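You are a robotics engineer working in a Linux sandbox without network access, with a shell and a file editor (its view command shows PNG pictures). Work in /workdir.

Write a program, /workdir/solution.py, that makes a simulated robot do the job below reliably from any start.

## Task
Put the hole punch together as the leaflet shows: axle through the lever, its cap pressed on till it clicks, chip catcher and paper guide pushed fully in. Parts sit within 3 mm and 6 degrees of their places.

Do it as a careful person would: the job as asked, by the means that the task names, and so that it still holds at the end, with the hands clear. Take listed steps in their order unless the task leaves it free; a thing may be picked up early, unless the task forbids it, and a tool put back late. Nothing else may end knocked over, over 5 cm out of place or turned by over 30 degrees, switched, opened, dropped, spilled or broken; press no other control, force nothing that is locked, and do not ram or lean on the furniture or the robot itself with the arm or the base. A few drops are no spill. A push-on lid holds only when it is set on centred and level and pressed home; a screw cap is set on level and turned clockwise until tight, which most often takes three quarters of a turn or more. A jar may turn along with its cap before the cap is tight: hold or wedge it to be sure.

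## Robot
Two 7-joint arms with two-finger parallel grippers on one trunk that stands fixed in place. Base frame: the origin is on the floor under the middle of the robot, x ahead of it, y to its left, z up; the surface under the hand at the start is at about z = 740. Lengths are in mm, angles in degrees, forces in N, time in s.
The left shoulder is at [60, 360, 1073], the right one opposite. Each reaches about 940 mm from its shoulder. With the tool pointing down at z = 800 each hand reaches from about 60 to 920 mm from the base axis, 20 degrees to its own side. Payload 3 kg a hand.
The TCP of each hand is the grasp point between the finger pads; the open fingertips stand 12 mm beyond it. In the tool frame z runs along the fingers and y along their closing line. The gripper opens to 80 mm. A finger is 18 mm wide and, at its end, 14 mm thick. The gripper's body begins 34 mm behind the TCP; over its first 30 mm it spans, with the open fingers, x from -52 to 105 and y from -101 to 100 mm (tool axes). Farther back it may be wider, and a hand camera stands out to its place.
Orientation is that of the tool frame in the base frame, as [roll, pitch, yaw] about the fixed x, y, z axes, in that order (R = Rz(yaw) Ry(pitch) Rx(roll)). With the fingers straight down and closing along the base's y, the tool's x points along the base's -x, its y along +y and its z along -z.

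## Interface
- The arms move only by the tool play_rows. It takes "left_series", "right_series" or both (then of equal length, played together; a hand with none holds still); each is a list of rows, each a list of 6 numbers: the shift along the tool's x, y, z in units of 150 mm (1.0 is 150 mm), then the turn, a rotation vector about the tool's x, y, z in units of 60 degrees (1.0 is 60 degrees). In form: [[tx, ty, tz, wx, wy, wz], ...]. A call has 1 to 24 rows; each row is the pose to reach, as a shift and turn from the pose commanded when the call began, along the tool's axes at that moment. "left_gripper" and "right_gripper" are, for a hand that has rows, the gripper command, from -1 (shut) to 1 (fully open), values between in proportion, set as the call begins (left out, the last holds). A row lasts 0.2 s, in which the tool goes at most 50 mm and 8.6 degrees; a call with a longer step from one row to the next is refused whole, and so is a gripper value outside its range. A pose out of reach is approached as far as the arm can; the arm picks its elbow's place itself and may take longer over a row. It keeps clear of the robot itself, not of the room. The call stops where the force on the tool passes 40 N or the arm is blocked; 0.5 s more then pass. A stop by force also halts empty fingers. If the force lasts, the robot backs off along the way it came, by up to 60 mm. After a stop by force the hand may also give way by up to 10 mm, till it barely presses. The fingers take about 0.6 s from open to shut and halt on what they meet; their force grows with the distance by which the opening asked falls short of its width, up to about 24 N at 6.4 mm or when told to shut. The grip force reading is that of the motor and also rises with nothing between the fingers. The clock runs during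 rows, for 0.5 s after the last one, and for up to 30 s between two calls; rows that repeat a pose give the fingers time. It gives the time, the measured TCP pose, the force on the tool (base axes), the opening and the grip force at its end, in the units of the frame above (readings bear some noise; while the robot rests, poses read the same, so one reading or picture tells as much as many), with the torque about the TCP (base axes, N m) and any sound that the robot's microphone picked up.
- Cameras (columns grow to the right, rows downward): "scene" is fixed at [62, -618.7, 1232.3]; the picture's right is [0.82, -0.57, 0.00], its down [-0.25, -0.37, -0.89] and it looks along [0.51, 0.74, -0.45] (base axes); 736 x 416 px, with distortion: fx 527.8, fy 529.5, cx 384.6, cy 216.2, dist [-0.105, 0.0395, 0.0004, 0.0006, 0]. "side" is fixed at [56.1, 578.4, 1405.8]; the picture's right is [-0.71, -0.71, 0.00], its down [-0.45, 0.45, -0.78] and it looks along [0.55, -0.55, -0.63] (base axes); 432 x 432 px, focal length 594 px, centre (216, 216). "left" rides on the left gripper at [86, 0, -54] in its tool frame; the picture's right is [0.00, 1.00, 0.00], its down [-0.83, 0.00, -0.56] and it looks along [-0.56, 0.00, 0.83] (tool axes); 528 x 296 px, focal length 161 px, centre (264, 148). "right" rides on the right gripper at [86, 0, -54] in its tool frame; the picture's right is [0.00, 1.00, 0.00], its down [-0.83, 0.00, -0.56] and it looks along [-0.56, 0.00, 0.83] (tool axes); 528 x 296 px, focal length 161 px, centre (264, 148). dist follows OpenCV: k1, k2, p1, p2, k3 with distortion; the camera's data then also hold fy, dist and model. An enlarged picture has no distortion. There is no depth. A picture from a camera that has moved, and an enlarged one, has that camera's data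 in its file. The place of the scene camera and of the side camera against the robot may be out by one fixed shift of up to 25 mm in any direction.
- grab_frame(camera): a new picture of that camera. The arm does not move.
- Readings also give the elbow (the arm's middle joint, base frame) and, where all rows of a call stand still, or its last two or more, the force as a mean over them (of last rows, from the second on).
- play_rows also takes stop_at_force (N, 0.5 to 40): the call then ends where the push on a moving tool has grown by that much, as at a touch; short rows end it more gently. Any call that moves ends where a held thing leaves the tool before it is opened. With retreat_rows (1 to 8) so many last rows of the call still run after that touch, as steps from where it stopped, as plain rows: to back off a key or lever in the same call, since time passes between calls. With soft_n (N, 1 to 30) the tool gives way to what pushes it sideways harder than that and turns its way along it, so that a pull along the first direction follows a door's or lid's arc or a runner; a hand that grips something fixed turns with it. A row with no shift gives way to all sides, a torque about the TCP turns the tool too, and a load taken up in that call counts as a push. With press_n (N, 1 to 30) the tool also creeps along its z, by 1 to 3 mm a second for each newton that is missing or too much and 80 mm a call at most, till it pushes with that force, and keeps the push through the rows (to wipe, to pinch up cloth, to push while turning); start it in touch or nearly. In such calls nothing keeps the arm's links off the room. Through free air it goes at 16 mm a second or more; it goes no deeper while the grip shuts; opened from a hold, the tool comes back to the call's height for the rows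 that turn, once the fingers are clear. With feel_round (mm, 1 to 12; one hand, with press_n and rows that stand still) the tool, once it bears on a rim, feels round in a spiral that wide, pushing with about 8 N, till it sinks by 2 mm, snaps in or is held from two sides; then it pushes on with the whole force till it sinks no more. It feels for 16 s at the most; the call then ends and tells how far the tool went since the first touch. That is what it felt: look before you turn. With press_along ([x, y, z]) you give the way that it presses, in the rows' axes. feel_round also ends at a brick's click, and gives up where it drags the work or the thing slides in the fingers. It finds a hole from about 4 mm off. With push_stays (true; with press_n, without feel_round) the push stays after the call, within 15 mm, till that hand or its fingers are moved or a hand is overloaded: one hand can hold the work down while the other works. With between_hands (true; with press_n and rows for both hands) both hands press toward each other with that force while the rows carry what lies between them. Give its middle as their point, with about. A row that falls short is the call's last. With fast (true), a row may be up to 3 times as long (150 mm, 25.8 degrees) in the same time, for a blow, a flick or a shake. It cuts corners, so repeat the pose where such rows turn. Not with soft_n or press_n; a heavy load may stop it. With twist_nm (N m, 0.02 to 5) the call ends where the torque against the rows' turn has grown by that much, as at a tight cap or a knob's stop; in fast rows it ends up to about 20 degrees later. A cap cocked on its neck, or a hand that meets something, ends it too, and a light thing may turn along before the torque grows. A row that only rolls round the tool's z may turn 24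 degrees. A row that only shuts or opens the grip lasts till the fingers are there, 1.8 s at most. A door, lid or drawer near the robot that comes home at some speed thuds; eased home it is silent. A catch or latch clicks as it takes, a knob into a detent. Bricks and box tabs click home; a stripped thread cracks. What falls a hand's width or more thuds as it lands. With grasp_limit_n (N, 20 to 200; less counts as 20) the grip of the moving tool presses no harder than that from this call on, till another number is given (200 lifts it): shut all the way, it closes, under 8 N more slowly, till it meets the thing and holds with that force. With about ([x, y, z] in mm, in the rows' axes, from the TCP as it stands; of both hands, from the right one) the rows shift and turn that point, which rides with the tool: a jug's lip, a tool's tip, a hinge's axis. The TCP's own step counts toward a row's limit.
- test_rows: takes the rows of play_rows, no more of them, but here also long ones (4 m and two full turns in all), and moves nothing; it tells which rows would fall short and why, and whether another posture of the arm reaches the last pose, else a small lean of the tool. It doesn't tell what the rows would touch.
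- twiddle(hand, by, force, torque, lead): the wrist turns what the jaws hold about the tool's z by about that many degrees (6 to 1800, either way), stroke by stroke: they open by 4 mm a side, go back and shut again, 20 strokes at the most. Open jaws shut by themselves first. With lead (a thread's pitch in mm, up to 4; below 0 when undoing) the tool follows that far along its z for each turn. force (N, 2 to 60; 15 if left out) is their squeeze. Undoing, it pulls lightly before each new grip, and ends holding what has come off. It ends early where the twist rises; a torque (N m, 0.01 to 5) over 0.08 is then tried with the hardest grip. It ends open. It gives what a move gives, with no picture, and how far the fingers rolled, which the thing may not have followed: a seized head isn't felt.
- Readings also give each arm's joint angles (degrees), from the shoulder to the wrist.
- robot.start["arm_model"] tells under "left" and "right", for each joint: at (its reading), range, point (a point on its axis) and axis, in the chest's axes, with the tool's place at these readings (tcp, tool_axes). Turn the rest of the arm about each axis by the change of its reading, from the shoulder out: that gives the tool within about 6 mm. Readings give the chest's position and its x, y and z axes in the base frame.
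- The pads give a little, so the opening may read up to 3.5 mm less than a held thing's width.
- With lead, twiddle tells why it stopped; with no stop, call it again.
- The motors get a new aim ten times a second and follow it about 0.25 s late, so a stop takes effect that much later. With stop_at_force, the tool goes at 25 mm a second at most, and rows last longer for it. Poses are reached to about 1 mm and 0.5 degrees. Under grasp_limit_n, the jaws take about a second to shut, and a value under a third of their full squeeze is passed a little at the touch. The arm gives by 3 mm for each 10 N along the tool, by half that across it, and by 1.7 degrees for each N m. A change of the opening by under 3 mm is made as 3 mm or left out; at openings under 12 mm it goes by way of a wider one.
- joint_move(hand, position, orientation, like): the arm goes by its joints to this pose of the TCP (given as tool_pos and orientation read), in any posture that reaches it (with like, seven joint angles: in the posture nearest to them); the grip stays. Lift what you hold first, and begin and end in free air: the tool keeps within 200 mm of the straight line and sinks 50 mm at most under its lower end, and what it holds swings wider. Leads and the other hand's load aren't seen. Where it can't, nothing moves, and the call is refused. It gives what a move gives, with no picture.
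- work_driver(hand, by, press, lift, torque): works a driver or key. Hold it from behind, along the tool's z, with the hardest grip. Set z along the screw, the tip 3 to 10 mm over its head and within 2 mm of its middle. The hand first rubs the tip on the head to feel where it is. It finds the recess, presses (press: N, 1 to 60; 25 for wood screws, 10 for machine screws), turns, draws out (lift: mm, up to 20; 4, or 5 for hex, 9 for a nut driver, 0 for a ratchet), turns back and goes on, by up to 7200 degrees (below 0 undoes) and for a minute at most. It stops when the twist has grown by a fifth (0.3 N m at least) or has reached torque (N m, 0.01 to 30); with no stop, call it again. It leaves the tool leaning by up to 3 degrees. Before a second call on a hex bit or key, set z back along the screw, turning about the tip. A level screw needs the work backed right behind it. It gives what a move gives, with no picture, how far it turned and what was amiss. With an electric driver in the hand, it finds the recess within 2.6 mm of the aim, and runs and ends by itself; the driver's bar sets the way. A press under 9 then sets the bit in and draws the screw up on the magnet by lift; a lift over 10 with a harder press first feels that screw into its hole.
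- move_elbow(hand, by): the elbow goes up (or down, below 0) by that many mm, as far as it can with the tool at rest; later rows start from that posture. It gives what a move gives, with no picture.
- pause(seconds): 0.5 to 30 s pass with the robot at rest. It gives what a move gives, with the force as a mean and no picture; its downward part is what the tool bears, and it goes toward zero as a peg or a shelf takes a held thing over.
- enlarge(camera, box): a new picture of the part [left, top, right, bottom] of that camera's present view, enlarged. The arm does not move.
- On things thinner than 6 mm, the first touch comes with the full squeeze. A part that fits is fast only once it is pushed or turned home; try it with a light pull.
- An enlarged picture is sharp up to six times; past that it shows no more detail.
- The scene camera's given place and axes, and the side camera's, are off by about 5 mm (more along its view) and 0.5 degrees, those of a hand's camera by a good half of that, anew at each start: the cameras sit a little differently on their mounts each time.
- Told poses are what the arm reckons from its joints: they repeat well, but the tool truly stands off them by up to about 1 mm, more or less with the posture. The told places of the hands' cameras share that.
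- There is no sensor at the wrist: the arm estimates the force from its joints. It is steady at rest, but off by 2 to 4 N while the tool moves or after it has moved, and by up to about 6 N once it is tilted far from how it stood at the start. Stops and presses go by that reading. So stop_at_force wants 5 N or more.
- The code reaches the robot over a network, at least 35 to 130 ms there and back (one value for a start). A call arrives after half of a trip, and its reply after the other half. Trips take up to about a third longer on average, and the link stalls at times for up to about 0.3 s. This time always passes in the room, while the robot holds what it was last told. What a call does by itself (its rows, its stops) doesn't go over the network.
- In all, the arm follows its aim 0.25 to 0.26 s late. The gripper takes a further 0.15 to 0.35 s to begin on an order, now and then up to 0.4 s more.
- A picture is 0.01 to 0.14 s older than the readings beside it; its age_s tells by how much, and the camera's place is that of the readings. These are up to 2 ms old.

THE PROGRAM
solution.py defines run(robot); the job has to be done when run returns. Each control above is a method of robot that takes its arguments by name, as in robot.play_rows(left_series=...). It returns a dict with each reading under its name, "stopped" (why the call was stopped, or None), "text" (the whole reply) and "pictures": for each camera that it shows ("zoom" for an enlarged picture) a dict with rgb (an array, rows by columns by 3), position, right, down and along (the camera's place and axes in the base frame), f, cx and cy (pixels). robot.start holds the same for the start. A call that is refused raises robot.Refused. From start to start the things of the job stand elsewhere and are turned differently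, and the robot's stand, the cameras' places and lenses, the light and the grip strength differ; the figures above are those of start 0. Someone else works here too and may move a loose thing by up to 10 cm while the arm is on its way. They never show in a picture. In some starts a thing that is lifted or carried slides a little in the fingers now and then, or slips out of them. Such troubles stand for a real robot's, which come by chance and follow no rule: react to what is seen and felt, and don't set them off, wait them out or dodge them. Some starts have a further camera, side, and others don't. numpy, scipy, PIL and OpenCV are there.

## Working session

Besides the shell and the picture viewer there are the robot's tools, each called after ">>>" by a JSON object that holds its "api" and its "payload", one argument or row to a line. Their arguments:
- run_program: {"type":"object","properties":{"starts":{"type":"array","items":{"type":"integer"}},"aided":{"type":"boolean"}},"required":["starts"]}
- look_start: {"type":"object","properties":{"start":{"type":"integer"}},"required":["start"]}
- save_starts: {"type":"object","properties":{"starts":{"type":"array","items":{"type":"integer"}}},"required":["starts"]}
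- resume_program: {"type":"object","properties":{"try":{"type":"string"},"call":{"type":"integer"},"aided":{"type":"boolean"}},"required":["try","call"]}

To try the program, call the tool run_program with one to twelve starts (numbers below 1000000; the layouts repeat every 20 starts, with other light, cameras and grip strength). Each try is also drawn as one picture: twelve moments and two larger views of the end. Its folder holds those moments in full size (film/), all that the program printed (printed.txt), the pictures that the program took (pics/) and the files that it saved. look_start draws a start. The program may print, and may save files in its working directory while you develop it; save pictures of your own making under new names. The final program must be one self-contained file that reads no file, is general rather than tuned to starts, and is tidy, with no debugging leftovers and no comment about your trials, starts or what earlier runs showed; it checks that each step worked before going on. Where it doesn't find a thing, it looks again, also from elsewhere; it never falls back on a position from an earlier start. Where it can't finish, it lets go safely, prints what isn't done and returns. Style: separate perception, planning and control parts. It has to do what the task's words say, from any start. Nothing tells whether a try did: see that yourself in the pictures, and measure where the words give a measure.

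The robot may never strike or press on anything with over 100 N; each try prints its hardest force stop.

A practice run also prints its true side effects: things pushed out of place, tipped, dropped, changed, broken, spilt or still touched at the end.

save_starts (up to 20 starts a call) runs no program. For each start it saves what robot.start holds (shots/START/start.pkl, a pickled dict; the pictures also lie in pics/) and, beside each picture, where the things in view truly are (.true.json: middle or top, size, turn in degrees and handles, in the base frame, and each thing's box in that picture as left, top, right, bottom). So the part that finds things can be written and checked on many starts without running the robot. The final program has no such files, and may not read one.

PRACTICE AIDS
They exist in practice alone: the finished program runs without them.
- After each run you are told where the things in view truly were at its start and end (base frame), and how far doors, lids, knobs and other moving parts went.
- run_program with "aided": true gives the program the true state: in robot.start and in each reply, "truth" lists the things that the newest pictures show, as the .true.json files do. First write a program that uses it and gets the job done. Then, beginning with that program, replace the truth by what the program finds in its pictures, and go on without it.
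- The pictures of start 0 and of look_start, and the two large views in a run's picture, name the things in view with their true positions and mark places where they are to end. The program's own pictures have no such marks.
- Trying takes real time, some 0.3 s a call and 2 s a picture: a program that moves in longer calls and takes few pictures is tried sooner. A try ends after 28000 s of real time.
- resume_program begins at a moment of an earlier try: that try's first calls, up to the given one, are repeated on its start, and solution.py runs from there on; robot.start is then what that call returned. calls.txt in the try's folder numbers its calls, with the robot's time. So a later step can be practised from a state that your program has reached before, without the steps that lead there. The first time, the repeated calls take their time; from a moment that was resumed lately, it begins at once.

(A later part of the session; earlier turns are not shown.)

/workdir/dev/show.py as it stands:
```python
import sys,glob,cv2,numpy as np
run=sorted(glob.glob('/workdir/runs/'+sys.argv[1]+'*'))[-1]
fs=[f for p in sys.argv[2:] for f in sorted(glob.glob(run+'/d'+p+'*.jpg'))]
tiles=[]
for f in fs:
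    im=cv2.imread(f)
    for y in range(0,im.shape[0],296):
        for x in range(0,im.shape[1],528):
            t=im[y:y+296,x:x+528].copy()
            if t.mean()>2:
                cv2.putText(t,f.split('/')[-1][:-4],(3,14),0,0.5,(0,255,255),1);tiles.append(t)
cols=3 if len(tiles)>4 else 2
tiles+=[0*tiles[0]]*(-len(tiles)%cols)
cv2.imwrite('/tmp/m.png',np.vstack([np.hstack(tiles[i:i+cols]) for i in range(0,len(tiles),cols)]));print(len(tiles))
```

>>> {"api": "run_program", "payload": {
  "starts": [0,9,1,17]
}}

```text
start 0: the program ran to its end; ended at 422 s after 258 calls; force stops 0; side effects: none; picture: runs/016_start0/film.png
truly, at the start (base frame, mm): return spring middle [458.0, 116.0, 750.0], turned 160.0 degrees; punch pin middle [652.0, 136.0, 754.0], turned 15.0 degrees; return spring middle [654.0, -55.0, 758.0], turned 86.0 degrees; punch pin middle [536.0, -151.0, 754.0], turned 166.0 degrees; punch lever middle [660.0, 237.0, 771.0], turned -180.0 degrees; lever axle middle [704.0, -141.0, 766.0], turned -180.0 degrees; chip catcher middle [424.0, -195.0, 758.0], turned -166.0 degrees; paper guide middle [475.0, 296.0, 763.0], turned 10.0 degrees; axle cap middle [579.0, -219.0, 761.0], turned 146.0 degrees; punch frame middle [630.0, 35.0, 795.0], turned -90.0 degrees; punch kit board middle [600.0, 35.0, 754.0], turned -90.0 degrees; hole punch leaflet middle [889.0, 4.0, 873.0], turned -87.0 degrees; teal t-shirt middle [562.0, 477.0, 784.0], its own corners (two of the hem, then the upper outer ends) [[570.0, 383.0, 743.0], [544.0, 487.0, 742.0], [691.0, 397.0, 752.0], [503.0, 408.0, 741.0]], the middle of its top edge [594.0, 587.0, 744.0], 12% lying open
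truly, at the end (base frame, mm): return spring middle [458.0, 116.0, 750.0], turned 160.0 degrees; punch pin middle [652.0, 136.0, 754.0], turned 15.0 degrees; return spring middle [654.0, -55.0, 758.0], turned 86.0 degrees; punch pin middle [536.0, -151.0, 754.0], turned 166.0 degrees; punch lever middle [623.0, 36.0, 804.0], turned -91.0 degrees; lever axle middle [704.0, -141.0, 766.0], turned -180.0 degrees; chip catcher middle [424.0, -195.0, 758.0], turned -166.0 degrees; paper guide middle [475.0, 296.0, 763.0], turned 10.0 degrees; axle cap middle [579.0, -219.0, 761.0], turned 146.0 degrees; teal t-shirt middle [562.0, 477.0, 784.0], its own corners (two of the hem, then the upper outer ends) [[570.0, 383.0, 743.0], [544.0, 487.0, 742.0], [691.0, 397.0, 752.0], [503.0, 408.0, 741.0]], the middle of its top edge [594.0, 587.0, 744.0], 12% lying open; punch kit board middle [600.0, 35.0, 754.0], turned -90.0 degrees
Setback: the lever is not on its seat.
Setback: no lever is to be found.
Not done: lever, axle, cap

start 9: the program ran to its end; ended at 403 s after 256 calls; force stops 0; side effects: none; picture: runs/016_start9/film.png
truly, at the start (base frame, mm): return spring middle [645.0, 134.0, 758.0], turned 3.0 degrees; punch pin middle [653.0, -106.0, 754.0], turned 30.0 degrees; return spring middle [458.0, 112.0, 750.0], turned 8.0 degrees; punch pin middle [606.0, -105.0, 754.0], turned 73.0 degrees; punch lever middle [647.0, 253.0, 760.0], turned -41.0 degrees; lever axle middle [704.0, -141.0, 766.0], turned -180.0 degrees; chip catcher middle [352.0, -35.0, 753.0], turned 113.0 degrees; paper guide middle [463.0, 282.0, 762.0], turned 165.0 degrees; axle cap middle [579.0, -219.0, 761.0], turned 146.0 degrees; punch frame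 middle [630.0, 35.0, 795.0], turned -90.0 degrees; punch kit board middle [600.0, 35.0, 754.0], turned -90.0 degrees; teal t-shirt middle [562.0, 477.0, 784.0], its own corners (two of the hem, then the upper outer ends) [[570.0, 383.0, 743.0], [544.0, 487.0, 742.0], [691.0, 397.0, 752.0], [503.0, 408.0, 741.0]], the middle of its top edge [594.0, 587.0, 744.0], 12% lying open; hole punch leaflet middle [904.0, -31.0, 873.0], turned -87.0 degrees
truly, at the end (base frame, mm): return spring middle [645.0, 134.0, 758.0], turned 3.0 degrees; punch pin middle [653.0, -106.0, 754.0], turned 30.0 degrees; return spring middle [458.0, 112.0, 750.0], turned 8.0 degrees; punch pin middle [606.0, -105.0, 754.0], turned 73.0 degrees; punch lever middle [622.0, 35.0, 804.0], turned -90.0 degrees; lever axle middle [704.0, -141.0, 766.0], turned -180.0 degrees; chip catcher middle [352.0, -35.0, 753.0], turned 113.0 degrees; paper guide middle [463.0, 282.0, 762.0], turned 165.0 degrees; axle cap middle [579.0, -219.0, 761.0], turned 146.0 degrees; teal t-shirt middle [562.0, 477.0, 784.0], its own corners (two of the hem, then the upper outer ends) [[570.0, 383.0, 743.0], [544.0, 487.0, 742.0], [691.0, 397.0, 752.0], [503.0, 408.0, 741.0]], the middle of its top edge [594.0, 587.0, 744.0], 12% lying open; punch kit board middle [600.0, 35.0, 754.0], turned -90.0 degrees
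Setback: the lever is not on its seat.
Setback: no lever is to be found.
Not done: lever, axle, cap

start 1: the program ran to its end; ended at 220 s after 106 calls; force stops 1, the hardest at 51 N; side effects: hp drawer is still touched; picture: runs/016_start1/film.png
truly, at the start (base frame, mm): return spring middle [583.0, 86.0, 758.0], turned 28.0 degrees; punch pin middle [737.0, 137.0, 754.0], turned -91.0 degrees; return spring middle [539.0, 73.0, 758.0], turned 50.0 degrees; punch pin middle [701.0, -182.0, 754.0], turned 180.0 degrees; punch lever middle [710.0, 237.0, 771.0], turned -180.0 degrees; lever axle middle [754.0, -141.0, 766.0], turned -180.0 degrees; chip catcher middle [612.0, -163.0, 761.0], turned -7.0 degrees; paper guide middle [540.0, 327.0, 762.0], turned -152.0 degrees; axle cap middle [629.0, -219.0, 761.0], turned 146.0 degrees; punch kit board middle [650.0, 35.0, 754.0], turned -90.0 degrees; punch frame middle [680.0, 35.0, 795.0], turned -90.0 degrees; teal t-shirt middle [612.0, 477.0, 784.0], its own corners (two of the hem, then the upper outer ends) [[620.0, 383.0, 743.0], [594.0, 487.0, 742.0], [741.0, 397.0, 752.0], [553.0, 408.0, 741.0]], the middle of its top edge [644.0, 587.0, 744.0], 12% lying open
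truly, at the end (base frame, mm): return spring middle [583.0, 86.0, 758.0], turned 28.0 degrees; punch pin middle [737.0, 137.0, 754.0], turned -91.0 degrees; return spring middle [539.0, 73.0, 758.0], turned 50.0 degrees; punch pin middle [705.0, -181.0, 755.0], turned 176.0 degrees; punch lever middle [710.0, 237.0, 771.0], turned -180.0 degrees; lever axle middle [754.0, -141.0, 766.0], turned -180.0 degrees; chip catcher middle [696.0, -104.0, 776.0], turned -90.0 degrees; paper guide middle [540.0, 327.0, 762.0], turned -152.0 degrees; axle cap middle [629.0, -219.0, 761.0], turned 146.0 degrees; punch frame middle [680.0, 35.0, 795.0], turned -90.0 degrees; punch kit board middle [650.0, 35.0, 754.0], turned -90.0 degrees; hole punch leaflet middle [954.0, 39.0, 873.0], turned -95.0 degrees; teal t-shirt middle [612.0, 477.0, 784.0], its own corners (two of the hem, then the upper outer ends) [[620.0, 383.0, 743.0], [594.0, 487.0, 742.0], [741.0, 397.0, 752.0], [553.0, 408.0, 741.0]], the middle of its top edge [644.0, 587.0, 744.0], 12% lying open
Setback: a move was stopped: stopped in row 1 (right hand): the force on the tool passed its limit at 51 N (the readings are from after the stop); the commanded pose is now the measured one.
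Setback: the arm does not get there.
Not done: catcher, guide, lever, axle, cap

start 17: the program ran to its end; ended at 809 s after 426 calls; force stops 0; side effects: none; picture: runs/016_start17/film.png
truly, at the start (base frame, mm): return spring middle [527.0, 93.0, 758.0], turned 101.0 degrees; punch pin middle [480.0, 104.0, 754.0], turned 40.0 degrees; return spring middle [500.0, 63.0, 758.0], turned -90.0 degrees; punch pin middle [515.0, -207.0, 754.0], turned 53.0 degrees; punch lever middle [665.0, 208.0, 771.0], turned 29.0 degrees; lever axle middle [704.0, -141.0, 766.0], turned -180.0 degrees; chip catcher middle [540.0, -88.0, 761.0], turned -165.0 degrees; paper guide middle [470.0, 235.0, 762.0], turned -43.0 degrees; axle cap middle [579.0, -219.0, 761.0], turned 146.0 degrees; punch frame middle [630.0, 35.0, 795.0], turned -90.0 degrees; punch kit board middle [600.0, 35.0, 754.0], turned -90.0 degrees; teal t-shirt middle [562.0, 477.0, 784.0], its own corners (two of the hem, then the upper outer ends) [[570.0, 383.0, 743.0], [544.0, 487.0, 742.0], [691.0, 397.0, 752.0], [503.0, 408.0, 741.0]], the middle of its top edge [594.0, 587.0, 744.0], 12% lying open
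truly, at the end (base frame, mm): return spring middle [645.0, 75.0, 803.0], turned -95.0 degrees; punch pin middle [645.0, -5.0, 798.0], turned 84.0 degrees; return spring middle [645.0, -5.0, 803.0], turned -55.0 degrees; punch pin middle [645.0, 76.0, 798.0], turned 65.0 degrees; punch lever middle [623.0, 36.0, 837.0], turned -90.0 degrees; lever axle middle [704.0, -141.0, 766.0], turned -180.0 degrees; chip catcher middle [540.0, -88.0, 761.0], turned -165.0 degrees; paper guide middle [470.0, 235.0, 762.0], turned -43.0 degrees; axle cap middle [579.0, -219.0, 761.0], turned 146.0 degrees; punch frame middle [630.0, 35.0, 795.0], turned -90.0 degrees; punch kit board middle [600.0, 35.0, 754.0], turned -90.0 degrees; teal t-shirt middle [562.0, 477.0, 784.0], its own corners (two of the hem, then the upper outer ends) [[570.0, 383.0, 743.0], [544.0, 487.0, 742.0], [691.0, 397.0, 752.0], [503.0, 408.0, 741.0]], the middle of its top edge [594.0, 587.0, 744.0], 12% lying open; hole punch leaflet middle [910.0, 97.0, 873.0], turned -88.0 degrees
Setback: the axle cannot be gripped.
Setback: the axle cannot be gripped.
Not done: axle, cap, catcher, guide
```

```bash
cd /workdir/runs; cut -c1-230 016_start17/trace.txt | tail -42; echo; cut -c1-230 016_start1/trace.txt
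```

```text
[327|703]   face left [569 120 882] lean28@-20 yaw-20 q[ 36  17 -11 142  -3  -7  10] d[ -2 -16  14] gap 405
[329|706]   face left [654 102 906] lean2@63 yaw-120 q[ 11  29  14 104 -12  48 -89] d[11 -7  4] gap 410
[330|707]   share axle 0.25 [ 728.01   91.94  755.55    0.65    0.01 -178.5 ]
[330|707] inspect axle False [654.38  90.02 755.01] axis [-1.   -0.03 -0.01] share 0.25
[332|712]   face left [597   8 940] lean2@-123 yaw60 q[ 41  24  -9 105   7  51  88] d[-13   7  -4] gap 289
[336|716] search_at [605.27  25.02 768.88] [(array([628.99, -18.37, 756.65]), np.float64(0.53), 12)]
[339|724]   face right [675 -35 901] lean13@160 yaw160 q[  37   43  -16   80   21   69 -145] d[-23  16  -8] gap 380
[342|729]   face right [583 -34 901] lean12@20 yaw20 q[ 78  30 -46 120  35  30 -11] d[-43  39 -26] gap 322
[343|730]   share axle 0.30 [702.76 -18.75 751.86   4.31  -0.02 179.35]
[343|730] inspect axle True [629.2  -17.98 755.4 ] axis [-1.    0.01  0.05] share 0.30
[343|734] plan axle None
[343|734] SETBACK the axle cannot be gripped
[344|739]   straighten right q[ 56 -43 -52 135 -34  92  -4] d[-54 -27  27] gap 646
[363|757]   share frame 0.45 [631.31  34.73 747.92  -0.02   0.02  -0.1 ]
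[363|768] survey [631.31  34.73 747.88   0.     0.    -0.1 ] catcher[541 -88 761] 0.45 guide[472 235 761] 0.51 cap[ 580 -220  762] 0.47
[365|782]   face left [593  74 922] lean28@-0 yaw-0 q[ 54  18 -27 130 -30  11  58] d[-24  17 -12] gap 342
[367|785]   face left [620 121 922] lean28@-60 yaw-60 q[-23  23  45 129  12  13 -54] d[ 31 -31  22] gap 439
[368|786]   share frame 0.47 [630.09  34.75 748.68  -0.02   0.07  -0.12]
[368|786]   share pin 0.50 [645.11  74.9  775.07  -0.28 -89.71   0.09]
[368|786] examine pin short 0.2 share 0.50 [ 0.22  0.17  0.1  -0.    0.22  0.22]
[369|791]   face left [672  75 952] lean13@-140 yaw-140 q[ -12   41   44   89  -17   66 -107] d[ 37 -26  15] gap 432
[372|796]   face left [631  68 952] lean13@-21 yaw-20 q[  8  20  19 116 -14  33  17] d[ 19 -11   7] gap 346
[373|797]   share frame 0.46 [630.24  34.96 747.95   0.04   0.06  -0.08]
[373|797]   share lever 0.50 [686.98  35.35 827.19  -1.45  -0.03 179.94]
[373|797] examine lever short -0.9 share 0.50 [ 0.35 -0.53  0.2   0.02  0.99  0.02]
[391|814]   share frame 0.46 [631.34  35.03 747.88  -0.01   0.01  -0.06]
[391|827] survey [631.34  35.03 747.88   0.     0.    -0.06] catcher[542 -88 761] 0.45 guide[472 235 761] 0.51 cap[ 580 -220  762] 0.47
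[394|842]   face left [715  68 918] lean17@-20 yaw160 q[  -7   38   34  100  -37   35 -153] d[ 32 -32  19] gap 396
[398|846] search_at [740.28  59.81 747.88] []
[402|858]   face right [716   0 918] lean17@20 yaw-160 q[  14   39   17   92  -22   36 -157] d[ 14 -15   8] gap 345
[406|862] search_at [740.21   9.81 747.88] []
[409|871]   face left [608  63 940] lean2@77 yaw-100 q[-10  28  43 108 -26  54 -54] d[ 37 -21  13] gap 353
[413|874] search_at [605.26  45.   768.88] []
[415|879]   face left [595  10 940] lean2@-107 yaw60 q[ 16  25  18 106  -7  50  97] d[15 -8  5] gap 289
[419|882] search_at [605.23  25.   768.88] [(array([629.  , -17.98, 756.67]), np.float64(0.47), 11)]
[420|886]   MISS left [-1.04 -0.09 -2.66 -0.23  0.3   0.1 ] [-1.3 -0.7 -0.6] q[ -5 -23  -2 136  -9  80 -30] d[-4 -1  1] gap 534
[422|891]   face right [694 -72 884] lean28@140 yaw140 q[   4   50   21   74    9   73 -124] d[11 -9  4] gap 482
[425|895]   face right [582 -34 901] lean13@20 yaw20 q[ 44  21 -12 123   2  24  11] d[-7  6 -4] gap 320
[426|896]   share axle 0.33 [702.99 -17.71 751.87   4.31  -0.01 179.74]
[426|896] inspect axle True [629.42 -17.45 755.4 ] axis [-1.    0.    0.05] share 0.33
[426|900] plan axle None
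[426|900] SETBACK the axle cannot be gripped

[0|0] cwd /workdir/runs/016_start1 [491.5, 156.9, 1050.7]
[8|8] mount left [-0.59 -0.17  5.74  0.06  0.08  0.07]
[16|16] mount right [ 0.1   3.38  2.52  0.   -0.04 -0.02]
[38|38]   share frame 0.41 [679.64  36.98 748.38  -0.02   0.06   0.07]
[38|86] survey [679.64  36.98 748.38   0.     0.     0.07] lever[710 234 770] 0.54 catcher[ 612 -162  761] 0.47 guide[538 324 762] 0.45 axle[ 755 -139  766] 0.33 pin[ 701 -181  756] 0.46 pin[736 135 754] 0.43 cap[ 629 -218  762] 0
[40|106]   face right [ 626 -241  885] lean28@100 yaw100 q[ -13   24   19  119   29   45 -116] d[13 -6  4] gap 587
[42|110]   face right [ 641 -152  905] lean17@-161 yaw20 q[21 32 -2 95  1 69 -1] d[-3  2 -1] gap 440
[43|112]   share catcher 0.30 [ 547.61 -155.52  749.01    0.3    -0.15   -6.7 ]
[43|112] inspect catcher True [ 612.63 -163.23  761.76] axis [ 0.99 -0.12  0.  ] share 0.30
[43|112] plan catcher right 1.1 [ 670 -170  765] lean15@172 yaw-7 -> [695 -54 769] lean15@90 yaw-90 g[123.   0.  16.] short 22
[46|117]   share catcher 0.45 [ 547.94 -155.66  749.03    0.3    -0.14   -6.72]
[51|122]   shut right 30.4 29.8
[54|132]   MISS right [  6.19   6.33 -19.36  -1.21   0.3   -0.32] [-2.4 -0.1 36.1] q[ 25  44 -11 100  38  37  77] d[-18  20 -12] gap 488
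[58|151]   call right {} stopped: stopped in row 1 (right hand): the force on the tool passed its limit  [] [ 702.2 -163.5  786.8] F [ 0.6 -0.4  2.6] Fo [ 0.8 -0.4  0.5] w 30.4
[58|151] SETBACK a move was stopped: stopped in row 1 (right hand): the force on the tool passed its limit at 51 N (the readings are from after the stop); the commanded pose is now the measured one
[59|159]    text ['stops so far: 1, the hardest at 51 N']
[60|163]    text ['stops so far: 1, the hardest at 51 N']
[61|166]   call right {'stop_at_force': 6} stopped: stopped in row 8 (right hand): the force on the tool changed by as muc [] [460.7 148.  762.4] F [-0.7 -0.2  1.7] Fo [ 2.9  0.2 -0.1] w 30.4
[62|167]    text ['stops so far: 1, the hardest at 51 N']
[63|169]    text ['stops so far: 1, the hardest at 51 N']
[64|173]    text ['stops so far: 1, the hardest at 51 N']
[65|176]    text ['stops so far: 1, the hardest at 51 N']
[66|176]    text ['stops so far: 1, the hardest at 51 N']
[67|179]    text ['stops so far: 1, the hardest at 51 N']
[68|181]    text ['stops so far: 1, the hardest at 51 N']
[82|193]   share frame 0.40 [679.82  36.48 748.43   0.01   0.01   0.1 ]
[82|217] survey [679.82  36.48 748.38   0.     0.     0.1 ] lever[710 234 769] 0.53 catcher[416 103 754] 0.44 guide[539 324 763] 0.44 axle[ 755 -139  767] 0.34 pin[ 703 -181  756] 0.45 pin[736 135 754] 0.42 cap[ 630 -218  762] 0.5
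[83|235]    text ['stops so far: 1, the hardest at 51 N']
[84|242]    text ['stops so far: 1, the hardest at 51 N']
[85|245]    text ['stops so far: 1, the hardest at 51 N']
[85|245]   face left [477  51 878] lean28@140 yaw140 q[   7   30   32  110  -16   74 -171] d[ 22 -10   8] gap 282
[87|249]    text ['stops so far: 1, the hardest at 51 N']
[88|252]    text ['stops so far: 1, the hardest at 51 N']
[88|252]   face left [446 113 898] lean17@-160 yaw20 q[ 20   7   9 137  16  48  37] d[0 0 0] gap 377
[89|254]   share catcher 0.39 [368.76  59.93 740.01   0.65   0.13  42.67]
[89|254] inspect catcher True [416.99 104.2  752.74] axis [0.74 0.68 0.  ] share 0.39
[89|254] plan catcher right 1.1 [459 143 756] lean15@-140 yaw43 -> [695 -55 769] lean15@90 yaw-90 g[123.   0.  16.] short 22
[90|258]    text ['stops so far: 1, the hardest at 51 N']
[91|259]    text ['stops so far: 1, the hardest at 51 N']
[92|262]    text ['stops so far: 1, the hardest at 51 N']
[93|264]   share catcher 0.47 [371.11  60.19 740.05   0.63   0.15  43.14]
[94|264]    text ['stops so far: 1, the hardest at 51 N']
[95|265]    text ['stops so far: 1, the hardest at 51 N']
[96|266]    text ['stops so far: 1, the hardest at 51 N']
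[97|267]    text ['stops so far: 1, the hardest at 51 N']
[98|269]    text ['stops so far: 1, the hardest at 51 N']
[98|269]   shut right 30.4 30.3
[100|272]    text ['stops so far: 1, the hardest at 51 N']
[101|280]    text ['stops so far: 1, the hardest at 51 N']
[102|283]    text ['stops so far: 1, the hardest at 51 N']
[102|283]   MISS right [  2.91   2.55 -10.15  -0.95   0.3    0.19] [-1.4 -1.1 20.3] q[ 22  44  -8 100  35  36  78] d[-16  18 -10] gap 496
[103|293]    text ['stops so far: 1, the hardest at 51 N']
[104|294]    text ['stops so far: 1, the hardest at 51 N']
[105|304]    text ['stops so far: 1, the hardest at 51 N']
[106|307]    text ['stops so far: 1, the hardest at 51 N']
[106|307]   MISS right [ 3.54  1.15 -9.78 -0.53  0.1   0.09] [-2.3  0.1 33.5] q[ 22  44  -7 100  34  36  79] d[-15  17 -10] gap 496
[106|307] SETBACK the arm does not get there
```

View /workdir/runs/016_start17/film.png

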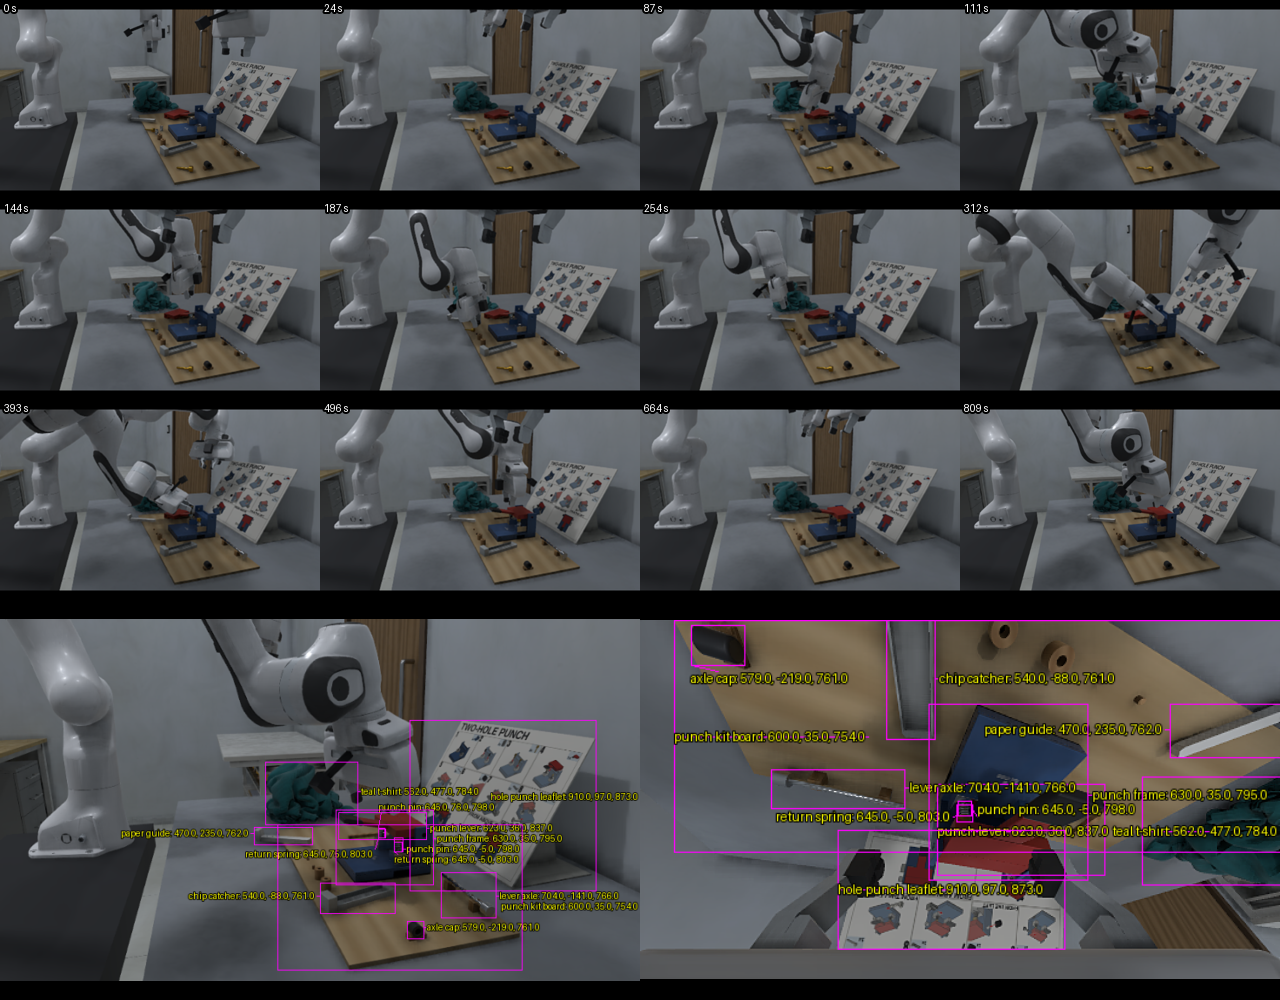

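```bash
cd /workdir/runs; ls 016_start1 016_start1/film 016_start1/pics | head -80; grep survey 016_*/trace.txt | cut -c1-420; python3 -c "
import cv2
im=cv2.imread('016_start1/film.png');cv2.imwrite('/tmp/m.png',im[615:985])"
```

```text
016_start1:
calls.txt
d043_catcher.jpg
d043_inspect_catcher.jpg
d046_catcher.jpg
d089_catcher.jpg
d089_inspect_catcher.jpg
d093_catcher.jpg
film
film.png
p043_plan.pkl
p089_plan.pkl
pics
printed.txt
solution.py
trace.txt
v038_survey.pkl
v043_inspect.pkl
v082_survey.pkl
v089_inspect.pkl

016_start1/film:
00_0s.png
01_12s.png
02_24s.png
03_66s.png
04_79s.png
05_95s.png
06_108s.png
07_120s.png
08_162s.png
09_182s.png
10_206s.png
11_220s.png

016_start1/pics:
000_left.json
000_left.png
000_right.json
000_right.png
000_scene.json
000_scene.png
000_side.json
000_side.png
006_zoom.json
006_zoom.png
009_zoom.json
009_zoom.png
015_zoom.json
015_zoom.png
019_zoom.json
019_zoom.png
022_left.json
022_left.png
023_right.json
023_right.png
029_left.json
029_left.png
030_right.json
030_right.png
031_zoom.json
031_zoom.png
032_zoom.json
032_zoom.png
033_zoom.json
033_zoom.png
034_zoom.json
034_zoom.png
035_zoom.json
035_zoom.png
036_zoom.json
036_zoom.png
037_zoom.json
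037_zoom.png
038_zoom.json
038_zoom.png
039_zoom.json
039_zoom.png
040_zoom.json
040_zoom.png
016_start0/trace.txt:[38|88] survey [630.5   35.46 747.84   0.     0.     0.1 ] lever[660 236 770] 0.54 catcher[ 425 -196  758] 0.52 guide[475 296 762] 0.51 axle[ 707 -141  766] 0.38 pin[ 537 -151  754] 0.49 pin[652 136 754] 0.39 cap[ 581 -219  762] 0.47 spring[457 116 750] 0.63 spring[656 -55 758] 0.42
016_start0/trace.txt:[109|255] survey [630.55  35.39 747.84   0.     0.     0.04] catcher[ 425 -196  758] 0.51 guide[475 296 762] 0.53 axle[ 707 -141  766] 0.37 pin[ 537 -152  754] 0.49 pin[652 136 754] 0.42 cap[ 583 -219  762] 0.43 spring[458 116 750] 0.61 spring[656 -55 758] 0.43
016_start0/trace.txt:[127|312] survey [630.49  35.36 747.84   0.     0.     0.05] catcher[ 425 -196  758] 0.51 guide[475 296 762] 0.52 axle[ 706 -141  766] 0.37 pin[ 537 -152  754] 0.49 pin[652 136 754] 0.41 cap[ 580 -220  762] 0.51 spring[458 116 750] 0.62 spring[655 -55 758] 0.38
016_start1/trace.txt:[38|86] survey [679.64  36.98 748.38   0.     0.     0.07] lever[710 234 770] 0.54 catcher[ 612 -162  761] 0.47 guide[538 324 762] 0.45 axle[ 755 -139  766] 0.33 pin[ 701 -181  756] 0.46 pin[736 135 754] 0.43 cap[ 629 -218  762] 0.48 spring[582  84 758] 0.52 spring[538  71 758] 0.44
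016_start1/trace.txt:[82|217] survey [679.82  36.48 748.38   0.     0.     0.1 ] lever[710 234 769] 0.53 catcher[416 103 754] 0.44 guide[539 324 763] 0.44 axle[ 755 -139  767] 0.34 pin[ 703 -181  756] 0.45 pin[736 135 754] 0.42 cap[ 630 -218  762] 0.51 spring[582  84 758] 0.51 spring[538  71 758] 0.48
016_start17/trace.txt:[38|85] survey [631.25  34.78 747.88   0.     0.    -0.04] lever[666 207 770] 0.54 catcher[541 -88 761] 0.45 guide[472 234 761] 0.50 axle[ 706 -142  766] 0.37 pin[481 103 753] 0.51 pin[ 516 -208  754] 0.45 cap[ 580 -220  762] 0.49 spring[528  93 758] 0.56 spring[501  63 758] 0.47
016_start17/trace.txt:[304|649] survey [631.25  34.87 747.88   0.     0.    -0.09] catcher[542 -88 761] 0.45 guide[471 235 762] 0.50 cap[ 580 -220  762] 0.51
016_start17/trace.txt:[363|768] survey [631.31  34.73 747.88   0.     0.    -0.1 ] catcher[541 -88 761] 0.45 guide[472 235 761] 0.51 cap[ 580 -220  762] 0.47
016_start17/trace.txt:[391|827] survey [631.34  35.03 747.88   0.     0.    -0.06] catcher[542 -88 761] 0.45 guide[472 235 761] 0.51 cap[ 580 -220  762] 0.47
016_start9/trace.txt:[38|81] survey [630.19  34.94 747.77   0.     0.    -0.04] lever[646 254 760] 0.58 catcher[352 -35 753] 0.45 guide[461 282 761] 0.55 axle[ 705 -142  765] 0.35 pin[ 653 -107  754] 0.46 cap[ 579 -220  762] 0.49 spring[457 111 750] 0.41 spring[644 134 758] 0.39
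016_start9/trace.txt:[112|243] survey [630.16  35.02 747.77   0.     0.    -0.03] catcher[352 -35 753] 0.44 guide[462 282 761] 0.52 axle[ 705 -142  765] 0.36 pin[ 653 -107  754] 0.41 pin[ 616 -108  754] 0.23 cap[ 579 -220  762] 0.48 spring[457 111 750] 0.45 spring[645 133 758] 0.37
016_start9/trace.txt:[130|299] survey [630.1   34.93 747.77   0.     0.     0.05] catcher[352 -35 753] 0.45 guide[462 281 762] 0.53 axle[ 705 -142  765] 0.32 pin[ 653 -107  754] 0.43 pin[ 616 -109  753] 0.21 cap[ 579 -220  762] 0.54 spring[457 111 750] 0.44 spring[645 133 758] 0.41
```

View /tmp/m.png

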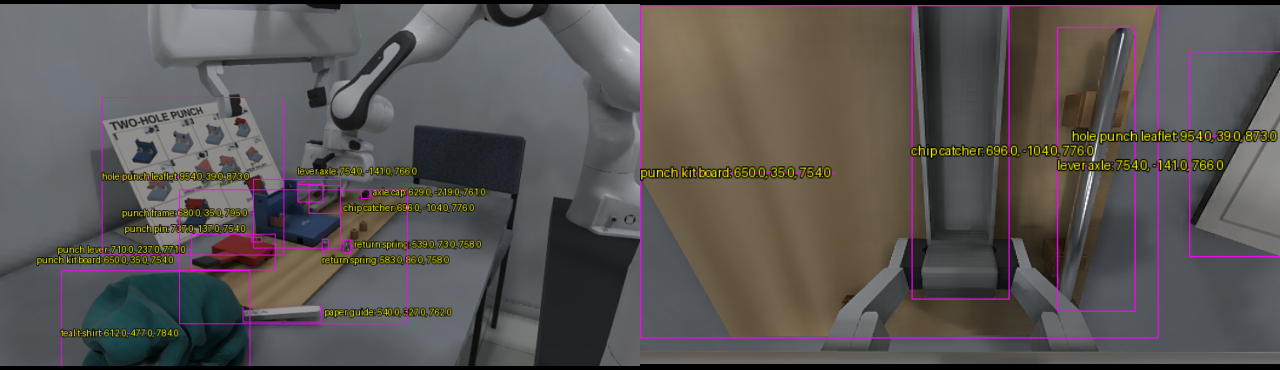

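```bash
cd /workdir/dev; grep -v "face\|slid" ../runs/016_start17/trace.txt | cut -c1-200 | sed -n '/plan lever/,/survey/p'; ls ../runs/016_start17/d*axle*; 
```

```text
[231|526] plan lever left 0.5 [665 205 772] lean0@-111 yaw-61 -> [622  35 839] lean0@180 yaw180 g[66.22  0.   11.6 ] short 0
[234|531]   share lever 0.50 [633.86 262.35 760.25  -0.31  -0.07 -60.72]
[238|535]   reach left [-0.35 -0.5  -0.01 -0.12 -0.2  -0.42] F [-0.9 -0.2 -0.3]
[239|537]   shut left 33.8 33.9
[249|561]   share frame 0.33 [629.05  36.68 748.27   0.11   0.07  -0.04]
[249|561]   share lever 0.44 in hand [66.68  0.71 11.15 -1.   -0.01  0.01]
[249|561] measure dframe [-1.68  0.54  0.5   0.1   0.06  0.14] dload [ 0.05 -0.05 -0.05 -0.04  0.35  0.65] part [ 58.01  -1.46 123.19  -1.     0.02  -0.  ]
[258|572]   share frame 0.32 [628.97  37.51 748.41   0.09   0.1   -0.07]
[258|572]   share lever 0.46 in hand [66.65  0.62 11.08 -1.   -0.01  0.01]
[258|572] measure dframe [-0.06  0.16 -0.17 -0.04 -0.   -0.07] dload [-0.04 -0.01 -0.04 -0.07  0.03 -0.09] part [ 56.93   0.45 111.6   -1.    -0.01   0.  ]
[264|580]   reach left [ 0.67  0.12  0.83 -0.08 -0.06 -0.12] F [-1.5  0.7 -2.6]
[267|582]   share frame 0.44 [629.14  35.46 748.32   0.05   0.06  -0.07]
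[267|583]   share lever 0.45 in hand [66.67  0.62 11.03 -1.   -0.01  0.01]
[267|583] measure dframe [ 0.13 -0.24  0.25  0.    0.03  0.02] dload [-0.   -0.03  0.11  0.07  0.13  0.04] part [57.5   0.24 89.03 -1.   -0.   -0.  ]
[270|586]   reach left [ 0.17  0.74 -0.21 -0.01  0.1   0.04] F [-0.7  0.4 -2.8]
[279|603]   share frame 0.49 [630.31  34.93 748.01  -0.04   0.05  -0.21]
[279|603]   share lever 0.53 [686.73  35.39 827.46  -1.33   0.37 179.94]
[279|603] examine lever short -0.6 share 0.53 [ 0.65 -0.61  0.41  0.19  0.9   0.16]
[286|618]   share axle 0.23 [704.7  -68.32 765.4    0.06   0.06 -90.11]
[286|618] inspect axle False [ 704.56 -141.97  765.31] axis [-0. -1. -0.] share 0.23
[304|636]   share frame 0.45 [631.25  34.87 747.92  -0.03   0.02  -0.09]
[304|649] survey [631.25  34.87 747.88   0.     0.    -0.09] catcher[542 -88 761] 0.45 guide[471 235 762] 0.50 cap[ 580 -220  762] 0.51
../runs/016_start17/d286_axle.jpg
../runs/016_start17/d286_inspect_axle.jpg
../runs/016_start17/d330_axle.jpg
../runs/016_start17/d330_inspect_axle.jpg
../runs/016_start17/d343_axle.jpg
../runs/016_start17/d343_inspect_axle.jpg
../runs/016_start17/d426_axle.jpg
../runs/016_start17/d426_inspect_axle.jpg
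```

```bash
cd /workdir/dev; python3 show.py 016_start17 286_i 249 258 267 279
```

```text
15
```

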